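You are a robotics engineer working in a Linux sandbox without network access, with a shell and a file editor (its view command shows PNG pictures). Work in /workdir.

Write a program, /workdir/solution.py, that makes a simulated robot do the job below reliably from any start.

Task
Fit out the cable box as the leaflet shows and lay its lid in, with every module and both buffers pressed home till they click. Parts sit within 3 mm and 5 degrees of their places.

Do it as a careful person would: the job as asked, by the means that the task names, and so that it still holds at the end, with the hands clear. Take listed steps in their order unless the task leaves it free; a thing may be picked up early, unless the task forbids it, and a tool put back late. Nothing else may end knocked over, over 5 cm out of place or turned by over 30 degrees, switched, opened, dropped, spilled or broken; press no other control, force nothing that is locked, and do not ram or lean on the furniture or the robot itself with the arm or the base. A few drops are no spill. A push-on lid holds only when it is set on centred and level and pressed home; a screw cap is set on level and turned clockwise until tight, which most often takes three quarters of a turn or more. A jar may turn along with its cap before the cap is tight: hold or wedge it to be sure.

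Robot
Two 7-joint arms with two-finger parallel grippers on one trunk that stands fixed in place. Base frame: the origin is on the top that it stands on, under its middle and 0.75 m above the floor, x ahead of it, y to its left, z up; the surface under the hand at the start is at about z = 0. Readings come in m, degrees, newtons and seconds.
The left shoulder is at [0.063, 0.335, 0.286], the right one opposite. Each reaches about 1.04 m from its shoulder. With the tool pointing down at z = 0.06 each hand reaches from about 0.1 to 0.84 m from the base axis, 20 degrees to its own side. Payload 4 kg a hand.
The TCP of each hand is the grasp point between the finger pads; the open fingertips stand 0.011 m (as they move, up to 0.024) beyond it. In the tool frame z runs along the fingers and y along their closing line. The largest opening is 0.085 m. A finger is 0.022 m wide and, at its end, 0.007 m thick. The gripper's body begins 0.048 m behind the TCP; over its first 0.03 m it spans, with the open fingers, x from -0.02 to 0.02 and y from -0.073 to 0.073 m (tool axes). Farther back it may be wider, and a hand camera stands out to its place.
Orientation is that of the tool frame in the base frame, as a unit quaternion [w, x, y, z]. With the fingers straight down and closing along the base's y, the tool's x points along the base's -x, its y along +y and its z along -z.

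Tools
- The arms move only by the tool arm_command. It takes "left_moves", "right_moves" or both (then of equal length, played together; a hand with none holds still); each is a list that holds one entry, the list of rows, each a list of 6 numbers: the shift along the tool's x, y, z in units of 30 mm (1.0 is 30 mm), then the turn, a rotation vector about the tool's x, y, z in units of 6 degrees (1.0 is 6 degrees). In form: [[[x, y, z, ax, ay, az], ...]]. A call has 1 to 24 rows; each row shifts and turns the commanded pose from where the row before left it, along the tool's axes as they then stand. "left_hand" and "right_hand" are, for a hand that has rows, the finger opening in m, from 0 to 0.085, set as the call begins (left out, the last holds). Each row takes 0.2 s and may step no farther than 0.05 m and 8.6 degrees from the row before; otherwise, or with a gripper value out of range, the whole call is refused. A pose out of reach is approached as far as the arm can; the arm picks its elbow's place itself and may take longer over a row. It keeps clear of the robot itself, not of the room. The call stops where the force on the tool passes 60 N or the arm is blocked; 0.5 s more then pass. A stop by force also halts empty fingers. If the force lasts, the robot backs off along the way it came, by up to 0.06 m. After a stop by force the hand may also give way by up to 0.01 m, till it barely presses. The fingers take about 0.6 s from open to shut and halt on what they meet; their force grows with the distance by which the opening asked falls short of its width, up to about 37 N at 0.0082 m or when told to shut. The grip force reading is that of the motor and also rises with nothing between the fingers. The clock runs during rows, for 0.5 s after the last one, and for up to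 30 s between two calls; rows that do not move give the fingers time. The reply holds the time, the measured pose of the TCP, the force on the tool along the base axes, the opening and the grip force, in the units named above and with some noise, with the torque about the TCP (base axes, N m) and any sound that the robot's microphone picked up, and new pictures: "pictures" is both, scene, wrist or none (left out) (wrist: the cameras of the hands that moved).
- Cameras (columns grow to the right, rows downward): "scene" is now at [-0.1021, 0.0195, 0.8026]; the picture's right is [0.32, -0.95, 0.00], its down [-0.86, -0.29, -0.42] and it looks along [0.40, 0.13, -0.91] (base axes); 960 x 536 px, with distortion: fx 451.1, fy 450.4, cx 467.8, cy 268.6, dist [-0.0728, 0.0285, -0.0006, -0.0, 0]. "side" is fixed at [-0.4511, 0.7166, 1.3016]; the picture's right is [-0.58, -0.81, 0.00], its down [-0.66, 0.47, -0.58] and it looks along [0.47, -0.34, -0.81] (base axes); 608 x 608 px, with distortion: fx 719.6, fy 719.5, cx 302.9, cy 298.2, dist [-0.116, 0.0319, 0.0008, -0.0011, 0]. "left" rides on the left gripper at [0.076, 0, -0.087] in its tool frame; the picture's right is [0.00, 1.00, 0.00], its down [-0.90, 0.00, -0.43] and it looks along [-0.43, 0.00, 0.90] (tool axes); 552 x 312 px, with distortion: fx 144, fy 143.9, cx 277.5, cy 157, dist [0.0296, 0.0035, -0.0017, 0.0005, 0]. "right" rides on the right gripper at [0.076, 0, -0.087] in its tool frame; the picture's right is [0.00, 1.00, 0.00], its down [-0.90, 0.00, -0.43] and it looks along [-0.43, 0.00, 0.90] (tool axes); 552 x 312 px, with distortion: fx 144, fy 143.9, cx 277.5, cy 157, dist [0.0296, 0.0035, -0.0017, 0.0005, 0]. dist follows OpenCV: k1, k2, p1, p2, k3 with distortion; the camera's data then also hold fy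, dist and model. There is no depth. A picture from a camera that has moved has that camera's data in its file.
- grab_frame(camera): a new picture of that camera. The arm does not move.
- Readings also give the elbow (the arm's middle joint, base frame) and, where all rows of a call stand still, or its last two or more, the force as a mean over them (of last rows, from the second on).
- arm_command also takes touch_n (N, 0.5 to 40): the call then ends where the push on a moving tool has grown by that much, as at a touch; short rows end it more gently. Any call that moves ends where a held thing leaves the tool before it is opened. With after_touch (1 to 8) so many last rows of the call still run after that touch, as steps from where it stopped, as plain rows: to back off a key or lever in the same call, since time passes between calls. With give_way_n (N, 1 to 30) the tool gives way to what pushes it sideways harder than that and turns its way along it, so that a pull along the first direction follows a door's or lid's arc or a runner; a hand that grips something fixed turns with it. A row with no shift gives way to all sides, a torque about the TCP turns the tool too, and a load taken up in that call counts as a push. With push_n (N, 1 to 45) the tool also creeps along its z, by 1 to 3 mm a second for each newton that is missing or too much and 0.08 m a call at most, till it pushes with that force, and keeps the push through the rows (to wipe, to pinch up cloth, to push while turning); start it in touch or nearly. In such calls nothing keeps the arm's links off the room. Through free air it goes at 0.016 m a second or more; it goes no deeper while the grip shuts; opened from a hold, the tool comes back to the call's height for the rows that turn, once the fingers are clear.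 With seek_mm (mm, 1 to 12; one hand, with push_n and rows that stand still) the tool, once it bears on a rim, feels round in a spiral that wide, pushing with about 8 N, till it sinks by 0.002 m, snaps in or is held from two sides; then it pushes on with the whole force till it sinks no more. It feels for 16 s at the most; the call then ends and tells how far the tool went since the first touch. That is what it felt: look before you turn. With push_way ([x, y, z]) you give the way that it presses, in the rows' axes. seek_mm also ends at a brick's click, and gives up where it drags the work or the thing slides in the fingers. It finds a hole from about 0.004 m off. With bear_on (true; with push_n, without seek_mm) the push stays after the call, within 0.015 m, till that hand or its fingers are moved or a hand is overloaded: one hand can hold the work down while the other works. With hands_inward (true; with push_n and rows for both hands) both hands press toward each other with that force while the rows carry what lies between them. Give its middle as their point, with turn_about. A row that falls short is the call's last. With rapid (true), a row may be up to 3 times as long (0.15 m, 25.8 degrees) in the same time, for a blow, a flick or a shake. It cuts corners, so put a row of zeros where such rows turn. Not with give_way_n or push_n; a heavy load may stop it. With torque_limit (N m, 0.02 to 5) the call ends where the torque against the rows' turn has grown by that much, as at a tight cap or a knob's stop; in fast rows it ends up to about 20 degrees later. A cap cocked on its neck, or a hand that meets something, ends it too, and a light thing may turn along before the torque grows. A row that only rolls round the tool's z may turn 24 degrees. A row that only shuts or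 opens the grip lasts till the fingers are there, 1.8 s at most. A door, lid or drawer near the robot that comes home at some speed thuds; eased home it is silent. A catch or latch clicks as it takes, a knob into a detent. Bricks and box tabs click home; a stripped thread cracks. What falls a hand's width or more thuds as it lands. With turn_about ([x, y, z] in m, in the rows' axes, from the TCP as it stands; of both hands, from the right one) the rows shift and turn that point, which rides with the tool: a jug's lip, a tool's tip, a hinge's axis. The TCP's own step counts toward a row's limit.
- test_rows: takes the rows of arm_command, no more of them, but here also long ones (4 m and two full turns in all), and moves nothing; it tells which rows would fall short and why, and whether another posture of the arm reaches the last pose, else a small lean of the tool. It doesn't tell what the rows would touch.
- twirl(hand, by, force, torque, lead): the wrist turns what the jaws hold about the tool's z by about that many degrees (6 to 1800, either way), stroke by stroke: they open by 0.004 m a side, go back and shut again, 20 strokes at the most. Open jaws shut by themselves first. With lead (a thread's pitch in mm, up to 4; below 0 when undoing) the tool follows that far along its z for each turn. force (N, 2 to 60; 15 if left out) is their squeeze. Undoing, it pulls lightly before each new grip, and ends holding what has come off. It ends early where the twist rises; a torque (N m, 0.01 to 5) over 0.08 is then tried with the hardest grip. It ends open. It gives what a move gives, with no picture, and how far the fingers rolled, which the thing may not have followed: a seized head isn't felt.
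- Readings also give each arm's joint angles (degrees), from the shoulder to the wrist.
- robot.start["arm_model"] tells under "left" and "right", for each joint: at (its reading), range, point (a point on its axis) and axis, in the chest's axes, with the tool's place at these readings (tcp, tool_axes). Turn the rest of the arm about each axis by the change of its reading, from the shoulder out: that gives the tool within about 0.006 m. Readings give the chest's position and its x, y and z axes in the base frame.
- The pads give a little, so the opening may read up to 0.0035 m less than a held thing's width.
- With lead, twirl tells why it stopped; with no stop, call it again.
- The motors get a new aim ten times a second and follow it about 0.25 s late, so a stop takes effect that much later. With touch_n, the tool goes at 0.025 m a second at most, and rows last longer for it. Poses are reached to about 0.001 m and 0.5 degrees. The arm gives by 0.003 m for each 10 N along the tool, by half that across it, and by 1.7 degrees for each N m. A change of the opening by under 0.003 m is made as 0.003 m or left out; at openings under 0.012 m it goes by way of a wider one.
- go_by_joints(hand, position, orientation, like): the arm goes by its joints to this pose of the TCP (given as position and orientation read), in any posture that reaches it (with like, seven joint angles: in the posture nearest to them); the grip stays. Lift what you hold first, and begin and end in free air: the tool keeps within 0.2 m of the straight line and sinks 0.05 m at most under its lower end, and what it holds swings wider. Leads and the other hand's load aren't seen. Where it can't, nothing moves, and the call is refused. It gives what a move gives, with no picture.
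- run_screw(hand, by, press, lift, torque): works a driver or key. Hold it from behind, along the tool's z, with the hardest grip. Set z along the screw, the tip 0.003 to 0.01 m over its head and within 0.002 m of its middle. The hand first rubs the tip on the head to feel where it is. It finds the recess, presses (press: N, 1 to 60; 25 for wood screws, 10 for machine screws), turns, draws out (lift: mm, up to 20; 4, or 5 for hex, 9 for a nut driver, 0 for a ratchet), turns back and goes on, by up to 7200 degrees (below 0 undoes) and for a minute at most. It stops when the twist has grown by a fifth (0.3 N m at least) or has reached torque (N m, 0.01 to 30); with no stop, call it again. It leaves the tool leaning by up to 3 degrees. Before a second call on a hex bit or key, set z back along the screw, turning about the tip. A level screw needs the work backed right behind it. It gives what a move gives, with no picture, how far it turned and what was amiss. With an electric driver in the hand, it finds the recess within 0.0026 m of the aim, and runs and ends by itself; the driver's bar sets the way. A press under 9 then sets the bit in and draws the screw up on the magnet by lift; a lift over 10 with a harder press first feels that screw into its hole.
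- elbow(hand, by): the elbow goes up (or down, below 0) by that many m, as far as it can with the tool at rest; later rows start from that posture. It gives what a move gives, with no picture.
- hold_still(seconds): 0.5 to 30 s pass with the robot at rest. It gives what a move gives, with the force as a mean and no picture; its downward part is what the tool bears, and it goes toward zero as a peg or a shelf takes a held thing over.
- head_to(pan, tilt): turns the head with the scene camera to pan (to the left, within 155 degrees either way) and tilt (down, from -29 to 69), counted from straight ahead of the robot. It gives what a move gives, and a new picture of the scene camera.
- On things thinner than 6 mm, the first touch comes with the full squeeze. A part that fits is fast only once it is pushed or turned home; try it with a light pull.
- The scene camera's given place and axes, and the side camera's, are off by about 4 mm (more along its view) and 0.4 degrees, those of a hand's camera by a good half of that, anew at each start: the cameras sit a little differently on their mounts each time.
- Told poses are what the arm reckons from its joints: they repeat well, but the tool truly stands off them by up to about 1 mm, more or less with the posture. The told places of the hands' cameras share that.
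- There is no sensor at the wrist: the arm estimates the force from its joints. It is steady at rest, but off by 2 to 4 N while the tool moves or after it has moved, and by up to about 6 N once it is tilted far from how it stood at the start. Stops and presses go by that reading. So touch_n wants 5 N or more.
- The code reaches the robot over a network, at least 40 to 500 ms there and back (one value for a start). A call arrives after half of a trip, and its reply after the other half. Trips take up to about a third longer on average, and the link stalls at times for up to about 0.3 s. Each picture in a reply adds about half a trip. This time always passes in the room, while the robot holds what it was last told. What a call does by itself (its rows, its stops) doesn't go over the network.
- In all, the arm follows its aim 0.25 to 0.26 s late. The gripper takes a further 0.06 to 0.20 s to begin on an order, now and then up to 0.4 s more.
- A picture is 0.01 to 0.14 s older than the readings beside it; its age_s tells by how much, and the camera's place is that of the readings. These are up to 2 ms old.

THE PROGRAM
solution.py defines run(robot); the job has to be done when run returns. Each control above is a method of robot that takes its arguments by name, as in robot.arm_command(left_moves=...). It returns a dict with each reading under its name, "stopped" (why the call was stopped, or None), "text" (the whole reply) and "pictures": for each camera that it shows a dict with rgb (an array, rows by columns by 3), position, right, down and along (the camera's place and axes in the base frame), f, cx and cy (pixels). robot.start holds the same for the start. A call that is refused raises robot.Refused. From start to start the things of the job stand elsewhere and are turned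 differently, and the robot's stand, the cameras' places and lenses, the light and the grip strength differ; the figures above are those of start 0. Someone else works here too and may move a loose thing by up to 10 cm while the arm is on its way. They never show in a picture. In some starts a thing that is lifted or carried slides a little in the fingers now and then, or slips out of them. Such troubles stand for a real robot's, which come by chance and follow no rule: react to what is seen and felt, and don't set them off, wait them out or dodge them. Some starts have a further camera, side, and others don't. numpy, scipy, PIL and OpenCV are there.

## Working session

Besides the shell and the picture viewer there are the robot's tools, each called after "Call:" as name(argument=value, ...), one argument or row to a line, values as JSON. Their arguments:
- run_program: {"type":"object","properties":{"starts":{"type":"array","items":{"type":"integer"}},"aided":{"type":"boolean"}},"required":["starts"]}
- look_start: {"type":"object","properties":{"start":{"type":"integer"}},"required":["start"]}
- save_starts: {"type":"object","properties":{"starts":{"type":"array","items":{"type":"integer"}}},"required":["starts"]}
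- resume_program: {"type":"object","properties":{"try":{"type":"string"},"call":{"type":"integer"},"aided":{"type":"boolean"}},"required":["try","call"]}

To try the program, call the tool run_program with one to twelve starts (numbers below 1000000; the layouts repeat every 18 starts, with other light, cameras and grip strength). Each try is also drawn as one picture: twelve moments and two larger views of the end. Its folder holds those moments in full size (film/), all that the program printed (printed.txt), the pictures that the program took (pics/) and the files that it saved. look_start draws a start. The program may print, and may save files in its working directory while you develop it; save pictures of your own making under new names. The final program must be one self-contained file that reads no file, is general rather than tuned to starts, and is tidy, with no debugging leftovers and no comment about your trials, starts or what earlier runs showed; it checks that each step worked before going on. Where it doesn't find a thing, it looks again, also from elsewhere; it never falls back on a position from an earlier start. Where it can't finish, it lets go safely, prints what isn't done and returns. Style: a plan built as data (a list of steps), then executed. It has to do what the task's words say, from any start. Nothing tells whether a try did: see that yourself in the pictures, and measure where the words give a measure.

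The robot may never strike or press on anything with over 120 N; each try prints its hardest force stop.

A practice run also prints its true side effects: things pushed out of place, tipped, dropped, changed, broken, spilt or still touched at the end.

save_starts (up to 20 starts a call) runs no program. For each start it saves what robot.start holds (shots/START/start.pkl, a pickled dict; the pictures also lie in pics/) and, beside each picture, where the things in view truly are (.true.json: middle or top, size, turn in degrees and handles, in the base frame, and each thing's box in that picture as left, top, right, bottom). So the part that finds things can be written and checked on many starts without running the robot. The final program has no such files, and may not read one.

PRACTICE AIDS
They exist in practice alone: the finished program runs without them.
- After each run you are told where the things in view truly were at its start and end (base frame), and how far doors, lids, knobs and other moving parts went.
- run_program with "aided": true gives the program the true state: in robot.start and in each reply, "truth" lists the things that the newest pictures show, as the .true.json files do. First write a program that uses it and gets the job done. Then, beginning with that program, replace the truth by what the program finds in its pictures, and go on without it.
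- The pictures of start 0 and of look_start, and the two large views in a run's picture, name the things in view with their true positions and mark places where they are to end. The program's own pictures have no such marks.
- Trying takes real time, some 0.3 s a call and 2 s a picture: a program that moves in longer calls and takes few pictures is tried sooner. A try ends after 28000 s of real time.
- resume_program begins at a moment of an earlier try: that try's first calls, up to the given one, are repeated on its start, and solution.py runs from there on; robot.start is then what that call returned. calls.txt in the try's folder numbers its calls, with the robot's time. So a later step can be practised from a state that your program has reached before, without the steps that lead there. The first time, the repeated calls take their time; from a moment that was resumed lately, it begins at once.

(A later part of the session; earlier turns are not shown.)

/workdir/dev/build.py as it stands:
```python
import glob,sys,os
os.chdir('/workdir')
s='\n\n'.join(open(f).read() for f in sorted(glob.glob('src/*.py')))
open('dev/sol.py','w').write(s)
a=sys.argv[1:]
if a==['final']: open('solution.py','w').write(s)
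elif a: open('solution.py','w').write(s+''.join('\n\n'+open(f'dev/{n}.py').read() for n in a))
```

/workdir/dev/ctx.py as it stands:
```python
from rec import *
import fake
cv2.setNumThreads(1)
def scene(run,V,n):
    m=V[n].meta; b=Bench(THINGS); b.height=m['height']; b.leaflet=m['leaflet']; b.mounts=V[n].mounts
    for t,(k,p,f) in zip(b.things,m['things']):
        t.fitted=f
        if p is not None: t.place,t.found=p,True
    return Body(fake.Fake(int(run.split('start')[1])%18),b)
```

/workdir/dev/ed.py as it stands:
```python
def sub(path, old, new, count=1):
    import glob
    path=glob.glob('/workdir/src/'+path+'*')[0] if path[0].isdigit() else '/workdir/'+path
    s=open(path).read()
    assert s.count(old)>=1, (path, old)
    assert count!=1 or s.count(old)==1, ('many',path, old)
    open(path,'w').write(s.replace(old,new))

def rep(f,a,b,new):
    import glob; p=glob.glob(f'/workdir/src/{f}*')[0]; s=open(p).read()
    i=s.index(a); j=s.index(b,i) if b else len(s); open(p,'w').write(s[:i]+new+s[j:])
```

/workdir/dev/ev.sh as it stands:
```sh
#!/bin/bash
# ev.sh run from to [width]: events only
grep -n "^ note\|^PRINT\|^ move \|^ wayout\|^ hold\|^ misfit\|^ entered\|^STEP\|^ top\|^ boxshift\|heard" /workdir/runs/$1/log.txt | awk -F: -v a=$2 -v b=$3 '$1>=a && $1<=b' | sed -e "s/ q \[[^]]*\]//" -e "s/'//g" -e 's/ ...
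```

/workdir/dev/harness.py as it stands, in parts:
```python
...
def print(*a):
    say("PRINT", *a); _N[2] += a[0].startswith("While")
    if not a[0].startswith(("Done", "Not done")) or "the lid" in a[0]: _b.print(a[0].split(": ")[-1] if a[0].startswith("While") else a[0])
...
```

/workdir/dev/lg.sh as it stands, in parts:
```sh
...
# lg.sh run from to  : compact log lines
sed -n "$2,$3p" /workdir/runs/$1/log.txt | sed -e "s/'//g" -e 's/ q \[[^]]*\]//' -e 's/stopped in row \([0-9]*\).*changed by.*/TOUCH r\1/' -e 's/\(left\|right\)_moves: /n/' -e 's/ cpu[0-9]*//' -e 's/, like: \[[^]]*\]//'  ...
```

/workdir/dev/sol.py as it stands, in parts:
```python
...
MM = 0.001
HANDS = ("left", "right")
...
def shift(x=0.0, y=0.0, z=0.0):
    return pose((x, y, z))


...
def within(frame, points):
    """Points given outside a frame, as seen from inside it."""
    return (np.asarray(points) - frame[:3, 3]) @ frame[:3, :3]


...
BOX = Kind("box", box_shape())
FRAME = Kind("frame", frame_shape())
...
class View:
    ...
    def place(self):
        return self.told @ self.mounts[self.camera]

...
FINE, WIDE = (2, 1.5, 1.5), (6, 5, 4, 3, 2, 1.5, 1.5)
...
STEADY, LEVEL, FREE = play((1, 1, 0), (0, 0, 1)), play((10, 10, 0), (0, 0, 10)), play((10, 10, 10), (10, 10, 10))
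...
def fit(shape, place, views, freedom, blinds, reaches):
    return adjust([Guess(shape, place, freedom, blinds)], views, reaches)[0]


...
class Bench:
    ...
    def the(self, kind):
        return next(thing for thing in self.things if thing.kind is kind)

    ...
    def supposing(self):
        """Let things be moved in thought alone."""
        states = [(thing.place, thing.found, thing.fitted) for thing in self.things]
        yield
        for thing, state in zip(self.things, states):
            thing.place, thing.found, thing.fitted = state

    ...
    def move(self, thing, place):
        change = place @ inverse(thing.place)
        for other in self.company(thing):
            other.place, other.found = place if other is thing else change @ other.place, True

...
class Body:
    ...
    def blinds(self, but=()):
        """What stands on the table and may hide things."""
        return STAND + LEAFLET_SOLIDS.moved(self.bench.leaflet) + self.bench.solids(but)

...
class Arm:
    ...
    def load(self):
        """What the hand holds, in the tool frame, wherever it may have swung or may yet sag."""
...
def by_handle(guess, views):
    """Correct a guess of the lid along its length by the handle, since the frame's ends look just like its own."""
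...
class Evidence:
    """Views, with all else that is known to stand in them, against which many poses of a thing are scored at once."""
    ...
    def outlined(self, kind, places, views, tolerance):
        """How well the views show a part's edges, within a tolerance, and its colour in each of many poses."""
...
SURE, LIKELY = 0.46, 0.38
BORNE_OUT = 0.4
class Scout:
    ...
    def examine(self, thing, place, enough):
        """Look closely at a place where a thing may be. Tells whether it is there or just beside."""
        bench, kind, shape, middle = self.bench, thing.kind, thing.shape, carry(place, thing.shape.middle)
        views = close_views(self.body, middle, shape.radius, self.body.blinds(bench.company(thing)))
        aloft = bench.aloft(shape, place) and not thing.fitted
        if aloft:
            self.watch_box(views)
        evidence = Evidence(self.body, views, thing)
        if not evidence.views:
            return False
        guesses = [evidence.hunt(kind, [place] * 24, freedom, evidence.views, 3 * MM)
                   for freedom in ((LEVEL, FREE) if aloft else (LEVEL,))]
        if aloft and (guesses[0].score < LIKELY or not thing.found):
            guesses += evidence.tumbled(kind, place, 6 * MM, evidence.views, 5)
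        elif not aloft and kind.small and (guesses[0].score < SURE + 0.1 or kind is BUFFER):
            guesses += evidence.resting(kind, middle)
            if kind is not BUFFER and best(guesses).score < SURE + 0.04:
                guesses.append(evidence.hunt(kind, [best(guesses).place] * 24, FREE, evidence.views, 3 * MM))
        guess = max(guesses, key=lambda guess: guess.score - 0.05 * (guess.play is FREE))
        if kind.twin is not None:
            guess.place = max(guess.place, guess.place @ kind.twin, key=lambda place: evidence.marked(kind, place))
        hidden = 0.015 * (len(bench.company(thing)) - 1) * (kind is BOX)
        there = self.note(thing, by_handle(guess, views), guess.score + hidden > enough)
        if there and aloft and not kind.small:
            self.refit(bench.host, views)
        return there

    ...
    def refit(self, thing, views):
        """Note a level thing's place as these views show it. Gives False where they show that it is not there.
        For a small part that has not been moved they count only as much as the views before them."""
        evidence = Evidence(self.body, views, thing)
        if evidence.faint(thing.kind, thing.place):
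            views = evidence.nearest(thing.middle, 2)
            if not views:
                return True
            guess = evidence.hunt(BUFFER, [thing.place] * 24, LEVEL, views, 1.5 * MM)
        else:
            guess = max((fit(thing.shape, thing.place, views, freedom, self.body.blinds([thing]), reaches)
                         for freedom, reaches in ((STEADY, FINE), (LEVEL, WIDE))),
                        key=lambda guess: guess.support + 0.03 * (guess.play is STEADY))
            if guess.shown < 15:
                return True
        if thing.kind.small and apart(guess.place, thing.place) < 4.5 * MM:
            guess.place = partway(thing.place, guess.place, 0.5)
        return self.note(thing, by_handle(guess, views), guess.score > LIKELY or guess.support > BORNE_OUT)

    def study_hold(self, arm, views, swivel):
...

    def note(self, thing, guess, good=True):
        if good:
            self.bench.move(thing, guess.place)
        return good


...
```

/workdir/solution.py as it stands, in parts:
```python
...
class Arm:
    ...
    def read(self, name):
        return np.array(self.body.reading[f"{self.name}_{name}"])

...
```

```bash
cd /workdir/dev && cat > t_alias.py <<'EOF'
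from ctx import *
import sys,time
def margin(body,thing,views):
    bench=body.bench; ev=Evidence(body,views,thing); place=thing.place
    if not ev.views: return None
    def tried(place):
        with bench.supposing():
            bench.move(thing,place)
            return fit(thing.shape,place,ev.views,LEVEL,body.blinds([thing]),WIDE[3:])
    g=tried(place)
    if g.shown<60: return None
    places=np.array([g.place@shift(x*MM,0,0) for x in range(-110,111,2) if abs(x)>8])
    o=tried(places[ev.outlined(thing.kind,places,ev.views,2*MM).argmax()])
    return g.support,o.support,o.shown/g.shown,within(g.place,o.place[:3,3])[0]/MM,g.shown
for run in sys.argv[1:]:
    V=load(run); t0=time.time(); out={}
    for n,v in enumerate(V):
        if v.camera not in HANDS or n<22 or ('171' in run and n>34 and n%6): continue
        body=scene(run,V,n)
        for kind in (BOX,FRAME):
            t=body.bench.the(kind)
            if not t.found or (kind is BOX and body.bench.the(FRAME).fitted) or np.linalg.norm(v.eye-t.middle)>.3: continue
            m=margin(body,t,[v])
            if m: out.setdefault(kind.name,[]).append((n,*m))
    for k,r in out.items():
        bad=[x for x in r if x[2]>x[1]+.02 or ('171' in run and k=='box' and x[0]<166)]
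        print(run,k,len(r),'%.0fs'%(time.time()-t0),'sup min %.2f'%min(x[1] for x in r),*['v%d:%.2f>%.2f(%.1f,%d,n%d)'%x for x in bad],flush=True)
EOF
(OMP_NUM_THREADS=1 timeout 500 python t_alias.py 061_start171 061_start172 061_start173 061_start174 061_start175 > o1.txt 2>&1 &); OMP_NUM_THREADS=1 timeout 500 python t_alias.py 061_start176 061_start177 061_start178 061_start179 061_start180 061_start182 2>&1 | cut -c1-700; sleep 10; cut -c1-1200 o1.txt
```

```text
061_start176 box 36 5s sup min 0.31
061_start176 frame 31 5s sup min 0.62
061_start177 box 33 4s sup min 0.38
061_start177 frame 31 4s sup min 0.31 v116:0.35>0.46(1.1,-18,n218)
061_start178 box 32 4s sup min 0.70
061_start178 frame 26 4s sup min 0.51
061_start179 box 32 5s sup min 0.62
061_start179 frame 33 5s sup min 0.52
061_start180 box 37 5s sup min 0.33 v88:0.33>0.40(1.7,11,n111)
061_start180 frame 34 5s sup min 0.29 v93:0.56>0.69(1.2,62,n189)
061_start182 box 35 4s sup min 0.37
061_start182 frame 30 4s sup min 0.33
061_start171 box 37 4s sup min 0.16 v22:0.45>0.97(0.8,-68,n407) v23:0.46>0.97(0.8,-68,n398) v24:0.52>0.85(1.0,-68,n507) v28:0.76>0.74(1.1,-110,n331) v29:0.71>0.70(1.1,-44,n341) v30:0.72>0.64(1.1,-39,n342) v31:0.66>0.62(1.1,-39,n348) v32:0.73>0.64(1.2,-38,n342) v33:0.71>0.67(1.1,-34,n344) v34:0.70>0.71(1.0,-109,n350) v36:0.16>0.87(0.3,-72,n334) v42:0.40>0.95(1.2,-67,n315) v48:0.63>0.95(1.2,-67,n380) v54:0.53>0.97(2.1,-65,n168) v60:0.47>0.95(1.2,-68,n333) v66:0.55>0.96(1.1,-67,n654) v72:0.58>0.94(1.1,-68,n714) v78:0.54>0.96(1.2,-67,n636) v84:0.70>0.63(1.0,23,n388) v102:0.58>0.53(1.1,108,n317) v108:0.70>0.77(1.0,-109,n400) v114:0.69>0.83(1.0,-13,n420) v120:0.62>0.94(1.1,-67,n706) v126:0.55>0.96(2.1,-66,n174) v132:0.49>0.96(1.2,-67,n326) v138:0.69>0.62(1.0,16,n223) v144:0.56>0.94(1.2,-64,n374) v150:0.51>0.97(2.0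,-63,n171) v156:0.54>0.66(1.0,-44,n445) v162:0.40>0.95(1.1,-66,n333)
061_start171 frame 9 4s sup min 0.63
061_start172 frame 35 4s sup min 0.59
061_start172 box 34 4s sup min 0.66
061_start173 box 32 4s sup min 0.68
061_start173 frame 37 4s sup min 0.42 v100:0.42>0.50(1.0,-21,n125)
061_start174 box 42 5s sup min 0.52
061_start174 frame 24 5s sup min 0.44 v97:0.80>0.96(0.8,101,n142)
061_start175 box 34 4s sup min 0.22 v25:0.22>0.35(0.4,80,n171)
061_start175 frame 25 4s sup min 0.47
```

```bash
cd /workdir/dev && python - <<'EOF'
from ed import sub, rep
sub('64','''        there = self.note(thing, by_handle(guess, views), guess.score + hidden > enough)
''','''        there = guess.score + hidden > enough and self.note_unless_slid(thing, guess, evidence)
''')
sub('64','''        return self.note(thing, by_handle(guess, views), guess.score > LIKELY or guess.support > BORNE_OUT)
''','''        return (guess.score > LIKELY or guess.support > BORNE_OUT) and self.note_unless_slid(thing, guess, evidence)
''')
sub('64','''    def note(self, thing, guess, good=True):
''','''    def note_unless_slid(self, thing, guess, evidence):
        """Note a guess, unless it is of a long thing that fits the views far better somewhere along its length."""
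        def support(place):
            with self.bench.supposing():
                self.bench.move(thing, place)
                return fit(thing.shape, place, evidence.views, LEVEL, self.body.blinds([thing]), WIDE[3:]).support

        if thing.kind.small or not evidence.views:
            return self.note(thing, guess)
        guess = by_handle(guess, evidence.views)
        places = np.array([guess.place @ shift(x * MM, 0, 0) for x in range(-110, 111, 2) if abs(x) > 8])
        rival = support(places[evidence.outlined(thing.kind, places, evidence.views, 2 * MM).argmax()])
        return self.note(thing, guess, rival < 0.7 or rival < max(guess.support, support(guess.place)) + 0.22)

    def note(self, thing, guess, good=True):
''')
EOF
cd /workdir && awk 'length>120' src/*.py; python dev/build.py; cat dev/harness.py | head -90; dev/ev.sh 061_start179 1 5000 170 | grep -A22 "STEP click a buffer into the left" | grep -v "note frame\|hold" | cut -c1-170
```

```text
import pickle as _pickle, time as _time, os as _os
_LOG = open("log.txt", "w"); _T0 = _time.process_time(); _N = [0, 0, 0]; _W0 = _time.time()
_MAXT = 16
class _Cap(BaseException): pass
import builtins as _b
def say(*a): _b.print(*a, file=_LOG, flush=True)
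def P(T):
    if T is None: return "None"
    return "(%.1f %.1f %.1f | yaw %.1f tilt %.1f)" % (*T[:3, 3] * 1000, heading(T[:, 1]) - 90, np.degrees(np.arccos(np.clip(abs(T[2, 2]), -1, 1))))
_call = Body.call
def _logged(self, control, **kw):
    if _time.time() - _W0 > 4500 or _N[2] > _MAXT: _b.print("DEV CAP"); raise _Cap()
    hand = kw.get("hand") or ("left" if "left_moves" in kw else "right")
    short = {k: (len(v[0]) if k.endswith("moves") else np.round(v, 3 if k != "like" else 0).tolist() if not isinstance(v, str) else v) for k, v in kw.items() if k not in ("position", "orientation")}
    try: r = _call(self, control, **kw)
    except Trouble as e:
        say("   c", control, short, "REFUSED", e); raise
    _N[0] += 1
    if r.get("truth"): self.truth = r["truth"]
    extra = [l for l in r["text"].split("\n") if l.startswith("heard")]
    if "left_position" in r:
        a = self.arms[HANDS.index(hand)]
        say("   c%d t%.0f cpu%.0f" % (_N[0], r["t"], _time.process_time() - _T0), control[:3], short, P(a.tool), "q", a.read("joint angles").round().astype(int).tolist(), "F", r[hand + "_ft_force"], "w%.1f" % (r[hand + "_grip_width"] * 1000), extra or "", (r["stopped"] or "")[:150], [l for l in r["text"].split("\n") if "sank" in l or "felt" in l or "spiral" in l] if "seek_mm" in kw else "")
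    else: say("   c%d" % _N[0], control, short, r["text"][:200] if control == "test_rows" else "")
    return r
Body.call = _logged
_views = Body.views
def _kept(self, reply):
    vs = _views(self, reply)
    for v in vs:
        v.number = _N[1]; _N[1] += 1
        meta = dict(tools={a.name: a.tool for a in self.arms}, openings={a.name: a.opening for a in self.arms}, call=_N[0], height=self.bench.height, leaflet=self.bench.leaflet,
                    things=[(t.kind.name, t.place if t.found else None, t.fitted) for t in self.bench.things], truth=reply.get("truth"), holds={a.name: (a.held.kind.name, a.hold) for a in self.arms if a.held})
        with open("views.pkl", "ab") as f: _pickle.dump(({**{k: x for k, x in v.__dict__.items()}, "mounts": dict(v.mounts), "robot": v.robot.parts}, meta), f)
        say("   view", v.number, v.camera)
    return vs
Body.views = _kept
_note = Scout.note
def _noted(self, thing, guess, good=True):
    say(" note", thing.kind.name, P(guess.place), "sup %.2f shown %.0f score %.2f" % (guess.support, guess.shown, guess.score), "ok" if good else "REJECTED")
    return _note(self, thing, guess, good)
Scout.note = _noted
_cal = Scout.calibrate
def _calibrated(self, lift=0.0):
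    _cal(self, lift); say(" cal h %.1f" % (self.bench.height * 1000), {c: np.r_[m[:3, 3] * 1000, twist(pose(), m)].round(2).tolist() for c, m in self.bench.mounts.items() if c in HANDS})
Scout.calibrate = _calibrated
cv2.setNumThreads(1)
_next = next_move
def next_move(body, thing, seat, entry):
    t = _time.process_time(); take, give, place = _next(body, thing, seat, entry)
    if take is None:
        say(" move", thing.kind.name, "NONE", "%.1fs" % (_time.process_time() - t)); return take, give, place
    say(" move", thing.kind.name, take.arm.name, "SEAT" if place is seat else "via " + P(place), "take %.1f %s op%.0f" % (take.cost, P(take.stroke[-1]), take.opening * 1e3), "give %.1f %s op%.0f" % (give.cost, P(give.stroke[-1]), give.opening * 1e3), "%.1fs" % (_time.process_time() - t))
    return take, give, place
_bshift = box_shift
def box_shift(body, steps, origin):
    t = _time.process_time(); take, place = _bshift(body, steps, origin)
    say(" boxshift", P(place), "%.1fs" % (_time.process_time() - t)); return take, place
_wout = way_out
def way_out(body, thing):
    t = _time.process_time(); take, place = _wout(body, thing)
    say(" wayout", P(thing.place), P(place), "%.1fs" % (_time.process_time() - t)); return take, place
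_misfit = misfit
def misfit(part, seat):
    m = _misfit(part, seat)
    if m[0] < .03: say(" misfit", part.kind.name, "aside %.1f high %.1f askew %.1f" % (m[0] * 1e3, m[1] * 1e3, m[2]))
    return m
_study = Scout.study_hold
def _studied(self, arm, views, sw):
    _study(self, arm, views, sw); n = inverse(arm.grasp.tool); m = arm.held.shape.middle
    say(" hold", ((carry(arm.hold, m) - carry(n, m)) * 1e3).round(1), (n[:3, :3] @ twist(n, arm.hold)).round(1))
Scout.study_hold = _studied
_enter = Fitter.enter
def _entered(self, arm, way, step, *sw):
    r = _enter(self, arm, way, step, *sw); say(" entered", r, (within(self.seat(step), arm.held.place[:3, 3]) * 1e3).round(1)); return r
Fitter.enter = _entered
_ptop = Fitter.press_top
def _topped(self, thing, place, hard=False):
    r = _ptop(self, thing, place, hard); say(" top", thing.kind.name, "%.1f" % (r * 1e3)); return r
Fitter.press_top = _topped
_prepare = Fitter.prepare
def _prepared(self):
    _prepare(self); b = self.bench
    _pickle.dump(([(x.kind.name, x.place if x.found else None) for x in b.things], dict(b.mounts), b.height, b.leaflet), open('stock.pkl', 'wb'))
Fitter.prepare = _prepared
_FULL = list(PLAN)
_carry = Fitter.carry_out
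def _carried(self, step):
    b = self.bench; say("STEP", step.words, "call", _N[0])
    _pickle.dump(([(x.place, x.found, x.fitted) for x in b.things], dict(b.mounts), b.height, b.leaflet, _N[0]), open('state%d.pkl' % _FULL.index(step), 'wb'))
646:STEP click a buffer into the left hole call 415
657: note buffer (106.0 -267.7 1.2 -174.2 90.0) sup 0.72 n0 score 0.83 ok
658: move buffer left via (320.2 -26.4 1.2 -225.0 90.0) take 5.1 (96.1 -258.7 21.1 -264.2 45.0) op38 give 1.8 (308.9 -25.0 22.3 45.0 0.0) op38 36.9s
676:PRINT  the left arm would fall short.
688: note buffer (105.4 -266.1 1.2 -170.0 90.0) sup 0.79 n0 score 0.89 ok
689: move buffer left via (411.3 11.3 1.2 -90.0 90.0) take 6.8 (94.0 -262.9 22.4 -62.0 30.0) op26 give 3.5 (412.0 0.6 23.0 17.4 16.3) op40 47.1s
694:PRINT  the left arm would fall short.
705: note buffer (105.8 -266.2 1.2 -170.1 90.0) sup 0.79 n0 score 0.90 ok
706: move buffer left via (154.9 115.6 1.2 -45.0 90.0) take 12.8 (94.4 -263.0 22.4 -62.1 30.0) op26 give 3.5 (162.8 108.5 23.0 62.4 16.3) op40 65.1s
707: wayout (105.8 -266.2 1.2 -170.1 90.0) (150.1 -258.4 1.2 -170.1 90.0) 1.4s
711:PRINT  the left arm would fall short.
783: note buffer (106.2 -268.0 1.2 -174.5 90.0) sup 0.73 n0 score 0.83 ok
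790: note buffer (106.3 -267.6 1.2 -174.5 90.0) sup 0.69 n0 score 0.79 ok
791: move buffer right via (-267.5 -34.7 1.2 90.0 90.0) take 7.2 (96.3 -258.6 21.1 -264.5 45.0) op38 give 1.7 (-274.5 -25.7 22.3 0.0 0.0) op38 41.2s
803: note buffer (106.3 -267.4 1.2 -171.2 90.0) sup 0.82 n0 score 1.01 ok
829: note buffer (-268.1 -35.2 0.8 88.1 90.0) sup 0.74 n0 score 0.89 ok
830: move buffer left SEAT take 2.6 (-267.0 -5.2 17.0 88.1 60.0) op32 give 1.5 (133.0 -105.8 67.8 -157.4 30.0) op20 6.3s
841: note buffer (-267.9 -35.1 0.8 89.5 90.0) sup 0.69 n0 score 0.80 ok
854:PRINT  the buffer slipped out of the fingers.
892: note buffer (-263.3 -1.1 1.2 60.1 90.0) sup 0.70 n0 score 0.83 ok
899: note buffer (-262.8 -1.1 1.2 60.3 90.0) sup 0.72 n0 score 0.88 ok
```

```bash
cd /workdir && for r in 061_start179 061_start178 056_start161; do grep -B2 "fall short: row" runs/$r/log.txt | grep -v "^--\|view\|note" | sed -e "s/'//g" -e 's/, like: \[[^]]*\]//' -e 's/ cpu[0-9]*//' | cut -c1-230 | head -9; echo; done; cat src/45_planner.py | sed -n 1,66p; grep -n "STAND\|FEET\|MAST" src/40_chain.py; sed -n 40,62p src/40_chain.py
```

```text
   c go_by_joints {hand: left} REFUSED the robot refused go_by_joints: it found no way there; nothing moved
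   c430 t1018 arm {left_moves: 4} (85.4 -248.6 64.3 | yaw -250.8 tilt 35.9) q [88, 41, 1, 116, -2, -13, -18] F [-0.3, -0.4, -0.3] w38.1   
   c431 test_rows {left_moves: 5} left hand would fall short: row 1, 2, 3, 4 (row 1: the arm would meet the robots body; short by 0.01 m and 5.0 degrees; another posture of the arm reaches the last pose)
   c442 t1070 go_ {hand: left} (212.2 -278.6 146.7 | yaw 59.8 tilt 19.9) q [69, 42, 2, 78, -22, 49, 65] F [1.0, -0.4, 0.6] w26.9   
   c443 t1075 go_ {hand: left} (79.6 -236.6 79.8 | yaw -62.1 tilt 30.0) q [98, 39, 2, 109, 66, 17, 83] F [0.3, -0.2, 1.1] w26.9   
   c444 test_rows {left_moves: 4} left hand would fall short: row 3 (row 3: the arm would meet the robots body; short by 0.019 m and 0.0 degrees; no clear posture reaches the last pose from here; it does with the tool turned by [-
   c453 t1121 arm {left_moves: 1, left_hand: 0.0} (213.4 -277.9 45.7 | yaw 60.1 tilt 20.0) q [68, 51, 0, 82, -26, 37, 72] F [1.0, 0.0, 0.9] w0.0   
   c454 t1124 go_ {hand: left} (105.8 -261.5 78.8 | yaw -259.9 tilt 29.9) q [70, 55, -1, 71, -32, 64, 26] F [3.1, -1.8, 0.5] w0.0   
   c455 test_rows {left_moves: 4} left hand would fall short: row 2, 3 (row 2: the arm would meet the robots body; short by 0.016 m and 0.0 degrees; no clear posture reaches the last pose from here; it does with the tool turned by

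   c129 t387 go_ {hand: left} (169.1 -172.4 89.7 | yaw -240.0 tilt 0.0) q [78, 41, 0, 90, 0, 49, -18] F [0.1, 0.3, -0.4] w65.1   
   c130 t390 go_ {hand: left} (120.7 -251.6 108.3 | yaw -186.3 tilt 30.0) q [70, 57, 0, 59, -27, 80, -55] F [1.0, -0.1, 0.4] w65.1   
   c131 test_rows {left_moves: 4} left hand would fall short: row 2, 3 (row 2: the arm would meet the robots body; short by 0.007 m and 0.0 degrees; no clear posture reaches the last pose from here; it does with the tool turned by

   c598 t1559 go_ {hand: right} (147.4 -291.9 110.4 | yaw -190.0 tilt 46.7) q [-11, 35, 1, 135, -12, 57, 18] F [2.7, 1.6, 2.7] w0.0   
   c599 t1560 go_ {hand: right} (148.0 -292.9 69.5 | yaw -190.0 tilt 46.9) q [-11, 43, 0, 135, -13, 49, 20] F [2.1, 1.3, 2.5] w0.0   
   c600 test_rows {right_moves: 4} right hand would fall short: row 3 (row 3: the arm would meet the robots body; short by 0.007 m and 0.0 degrees; no clear posture reaches the last pose from here; it does with the tool turned by 
   c644 t1707 go_ {hand: right} (413.9 -393.1 125.0 | yaw -260.3 tilt 0.3) q [-9, 22, 2, 118, -1, 40, -69] F [0.2, -1.5, 0.4] w0.0   
   c645 t1709 go_ {hand: right} (150.9 -288.7 68.5 | yaw -265.6 tilt 46.9) q [-10, 43, 0, 134, -13, 50, -71] F [2.9, 1.7, 2.5] w0.0   
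   c646 test_rows {right_moves: 4} right hand would fall short: row 3 (row 3: the arm would meet the robots body; short by 0.011 m and 0.0 degrees; no clear posture reaches the last pose from here; it does with the tool turned by 
   c662 t1757 go_ {hand: right} (152.2 -288.6 108.3 | yaw -85.4 tilt 47.0) q [-12, 36, -2, 134, -12, 57, 106] F [2.0, 1.4, 1.6] w0.0   
   c663 t1758 go_ {hand: right} (151.8 -289.5 68.5 | yaw -85.4 tilt 47.2) q [-11, 43, 0, 134, -13, 50, 110] F [2.1, 1.4, 2.6] w0.0   
   c664 test_rows {right_moves: 5} right hand would fall short: row 4 (row 4: the arm would meet the robots body; short by 0.009 m and 0.0 degrees; no clear posture reaches the last pose from here; it does with the tool turned by 

# ---------------------------------------------------------------- keeping clear of things

MARGIN = 10 * MM
LINK_RADIUS = 0.07
SWIVELS = (0, 25, -25, 50, -50)
ELBOW_UP_FOLDS = ((8, 139, 33), (22, 118, 40), (-8, 130, 58), (8, 90, 82))
UPRIGHT_FOLDS = ((-12, 25, 15), (8, 25, 15))
MAST = (drum(55, (0, 45)) + rod((0, 0, 0), (0, 0, 0.06), 0.042) + block((-112, 82), 32, (82, 102))
        + block((-100, -50), 25, (100, 118)) + rod((0, 0, 0.1), (-0.155, 0, 0.72), 0.024)
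        + rod((-0.13, 0, 0.78), (-0.11, 0, 0.85), 0.1))
FEET = (rod((0, 0, 0), (0, 0, 0.2), 0.048) + rod((0, 0, 0.22), (0, 0, 0.29), 0.068) + block(52, 52, (-5, 0))
        + block((-65, -30), 30, (0, 110), 8)).moved(shift(0.063, 0.335, 0)).paired("y")
STAND = MAST + FEET


def link_solids(chain, posture):
    """An arm without its hand."""
    joints = chain.forward(np.array([posture]))[1][0]
    return rod(chain.shoulder, joints[3], 0.06) + rod(joints[3], joints[5], 0.055)


class Clearance:
    """Tells how near one arm, with what it holds, comes to the room, and finds ways through it."""

    def __init__(self, chain, room, floor, hand):
        self.chain, self.room, self.floor, self.hand = chain, room, floor, hand

    def of_hand(self, tools):
        return np.minimum(self.hand.gaps_to(self.room, tools), self.hand.bottoms(tools) - self.floor)

    def of_links(self, postures):
        joints = self.chain.forward(postures)[1]
        centres = np.concatenate([np.linspace(joints[:, 1], joints[:, 3], 9)[4:],
                                  np.linspace(joints[:, 3], joints[:, 5], 7)[1:]])
        return np.minimum(self.room.gaps(centres), centres[..., 2] - self.floor).min(0) - LINK_RADIUS

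    def of_arm(self, postures):
        postures = np.asarray(postures)
        return np.minimum(self.of_hand(self.chain.forward(postures)[0]), self.of_links(postures))

    def postures(self, strokes):
        """For each stroke, a row of tool poses, the posture to begin it in and its cost, infinite if out of reach."""
        chosen, costs = np.zeros((len(strokes), 7)), np.full(len(strokes), np.inf)
        wrists = strokes[..., :3, 3] - self.chain.hand * strokes[..., :3, 2] - self.chain.shoulder
        near = (np.abs(np.linalg.norm(wrists, axis=-1) - 0.485) < 0.245).all(1)
        for swivel, bend in itertools.product(SWIVELS, (1, -1)):
            open_ = np.flatnonzero(near & np.isinf(costs))
            if not len(open_):
                break
            found, slack = self.chain.solve(strokes[open_].reshape(-1, 4, 4), swivel, bend)
            good = (slack > 2) & (found[:, 3] > 20) & (np.abs(found[:, 4]) < 125) & (np.abs(found[:, 5]) > 8)
            good[good] = self.of_links(found[good]) > MARGIN
            cost = np.where(good, 4 / np.maximum(slack, 1) + np.abs(found[:, 6]) / 400 + abs(swivel) / 20, np.inf)
            found = found.reshape(len(open_), -1, 7)
            smooth = np.ptp(found, axis=1).max(1) < 60
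            chosen[open_], costs[open_] = found[:, 0], np.where(smooth, cost.reshape(len(open_), -1).max(1), np.inf)
        return chosen, costs

    def passes(self, start, end):
        postures = np.linspace(start, end, 3 + int(np.abs(end - start).max() / 2))
        return all(gaps.min() > min(MARGIN, gaps[0] - MM, max(gaps[-1] - MM, 0))
                   for gaps in (self.of_links(postures), self.of_hand(self.chain.forward(postures)[0])))

    def waypoints(self, start, goal, strays):
        """Postures by which a route may lead: over its ends, folded ones, and so many strays round each of them."""
        postures = []
        along = self.upper + self.fore * np.cos(elbow)
        lean = np.arccos(np.clip(wrist[:, 2] / np.hypot(out, along), -1, 1)) - np.arctan2(out, along)
        swing = np.arctan2(wrist[:, 1], wrist[:, 0]) - np.arctan2(aside, out * np.cos(lean) + along * np.sin(lean))
        postures = np.degrees(np.column_stack([swing, lean, roll, elbow] + [0 * roll] * 3)) * self.signs
        moving = [0, 1, 3]
        for _ in range(4):
            _, joints, ways = self.forward(postures)
            miss = wrist + self.shoulder - joints[:, 5]
            levers = np.cross(ways[:, moving], joints[:, 5:6] - joints[:, moving])
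            step = np.linalg.solve(levers @ levers.transpose(0, 2, 1) + 1e-5 * np.eye(3), levers @ miss[..., None])
            postures[:, moving] += np.clip(np.degrees(step[..., 0]), -10, 10)
        straight, joints, _ = self.forward(postures)
        reached = np.linalg.norm(wrist + self.shoulder - joints[:, 5], axis=1) < MM
        rest = self.tool[:3, :3] @ straight[:, :3, :3].transpose(0, 2, 1) @ tools[:, :3, :3] @ self.tool[:3, :3].T
        postures[:, 4:] = self.signs[4:] * np.degrees(np.column_stack([
            np.arctan2(bend * rest[:, 1, 2], bend * rest[:, 0, 2]),
            bend * np.arccos(np.clip(rest[:, 2, 2], -1, 1)),
            np.arctan2(bend * rest[:, 2, 1], -bend * rest[:, 2, 0])]))
        postures = wrapped(postures)
        return postures, np.where(reached, self.slack(postures), -1.0)

    def slack(self, postures):
        return np.minimum(postures - self.limits[:, 0], self.limits[:, 1] - postures).min(-1)
```

```bash
cd /workdir && cp -r src dev/src063 && python dev/build.py final && cp solution.py dev/final063.py && wc -l solution.py && python -m py_compile solution.py && (python -m pyflakes solution.py 2>&1 | head); sed -n 1,40p solution.py; echo ...; grep -n -i "open(\|pickle\|truth\|trial\|debug\|run 0\|TODO\|sleep\|print(" solution.py | cut -c1-150; echo ...; grep -n "#" solution.py | grep -v "# -----" | cut -c1-170
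python - <<'EOF'
import ast,re
s=open('/workdir/solution.py').read(); t=ast.parse(s)
names=[n.name for n in ast.walk(t) if isinstance(n,(ast.FunctionDef,ast.ClassDef))]+[x.id for n in t.body if isinstance(n,ast.Assign) for g in n.targets for x in ast.walk(g) if isinstance(x,ast.Name)]
print('unused:',[n for n in set(names) if len(re.findall(r'\b'+n+r'\b',s))<2])
EOF
```

```text
2586 solution.py
python3.13: No module named pyflakes
"""Fit out the cable box as its leaflet shows and lay the lid in.

Lengths are in metres and angles in degrees; tables of sizes are written in millimetres.
A pose is a 4 x 4 matrix in the robot's base frame.
"""
import itertools
from collections import defaultdict
from contextlib import contextmanager, suppress
from dataclasses import dataclass, field, replace
from functools import cache, cached_property

import cv2
import numpy as np
from scipy import fft, ndimage
from scipy.sparse.csgraph import dijkstra
from scipy.spatial import KDTree
from scipy.spatial.transform import Rotation

MM = 0.001
HANDS = ("left", "right")


class Trouble(Exception):
    """A piece of work did not go as planned."""


# ---------------------------------------------------------------- poses

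def pose(place=(0, 0, 0), axes=None):
    matrix = np.eye(4)
    matrix[:3, 3] = place
    if axes is not None:
        matrix[:3, :3] = axes
    return matrix


def shift(x=0.0, y=0.0, z=0.0):
    return pose((x, y, z))


...
2537:        print(f"While trying to {words}: {trouble}.")
2581:            print(f"Done: {steps.pop(0).words}.")
2583:        print(f"Stopped: {reason}.")
2585:            print(f"Not done: {step.words}.")
...
606:# How many pixels off an edge is looked for, round by round.
918:# The drawings on the board: middle, half sizes and slant.
1075:# The forces of a hard press in turn: aside, and down as a share of the hardest.
1077:# The torque that the elbow bears without giving up.
1405:# In different lights: how bright a buffer's side is against the table, and how much brighter its top.
1928:# About how far the robot keeps its grippers from its own body.
2551:# A module drops far as it snaps home, and is then struck much harder than it was pushed.
2582:    except Exception as reason:  # Whatever has gone wrong, the hands are still to let go safely.
unused: ['__add__']
```

```bash
cd /workdir && cmp solution.py dev/final063.py && wc -l solution.py && python -m py_compile solution.py && echo ok
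```

```text
2586 solution.py
ok
```

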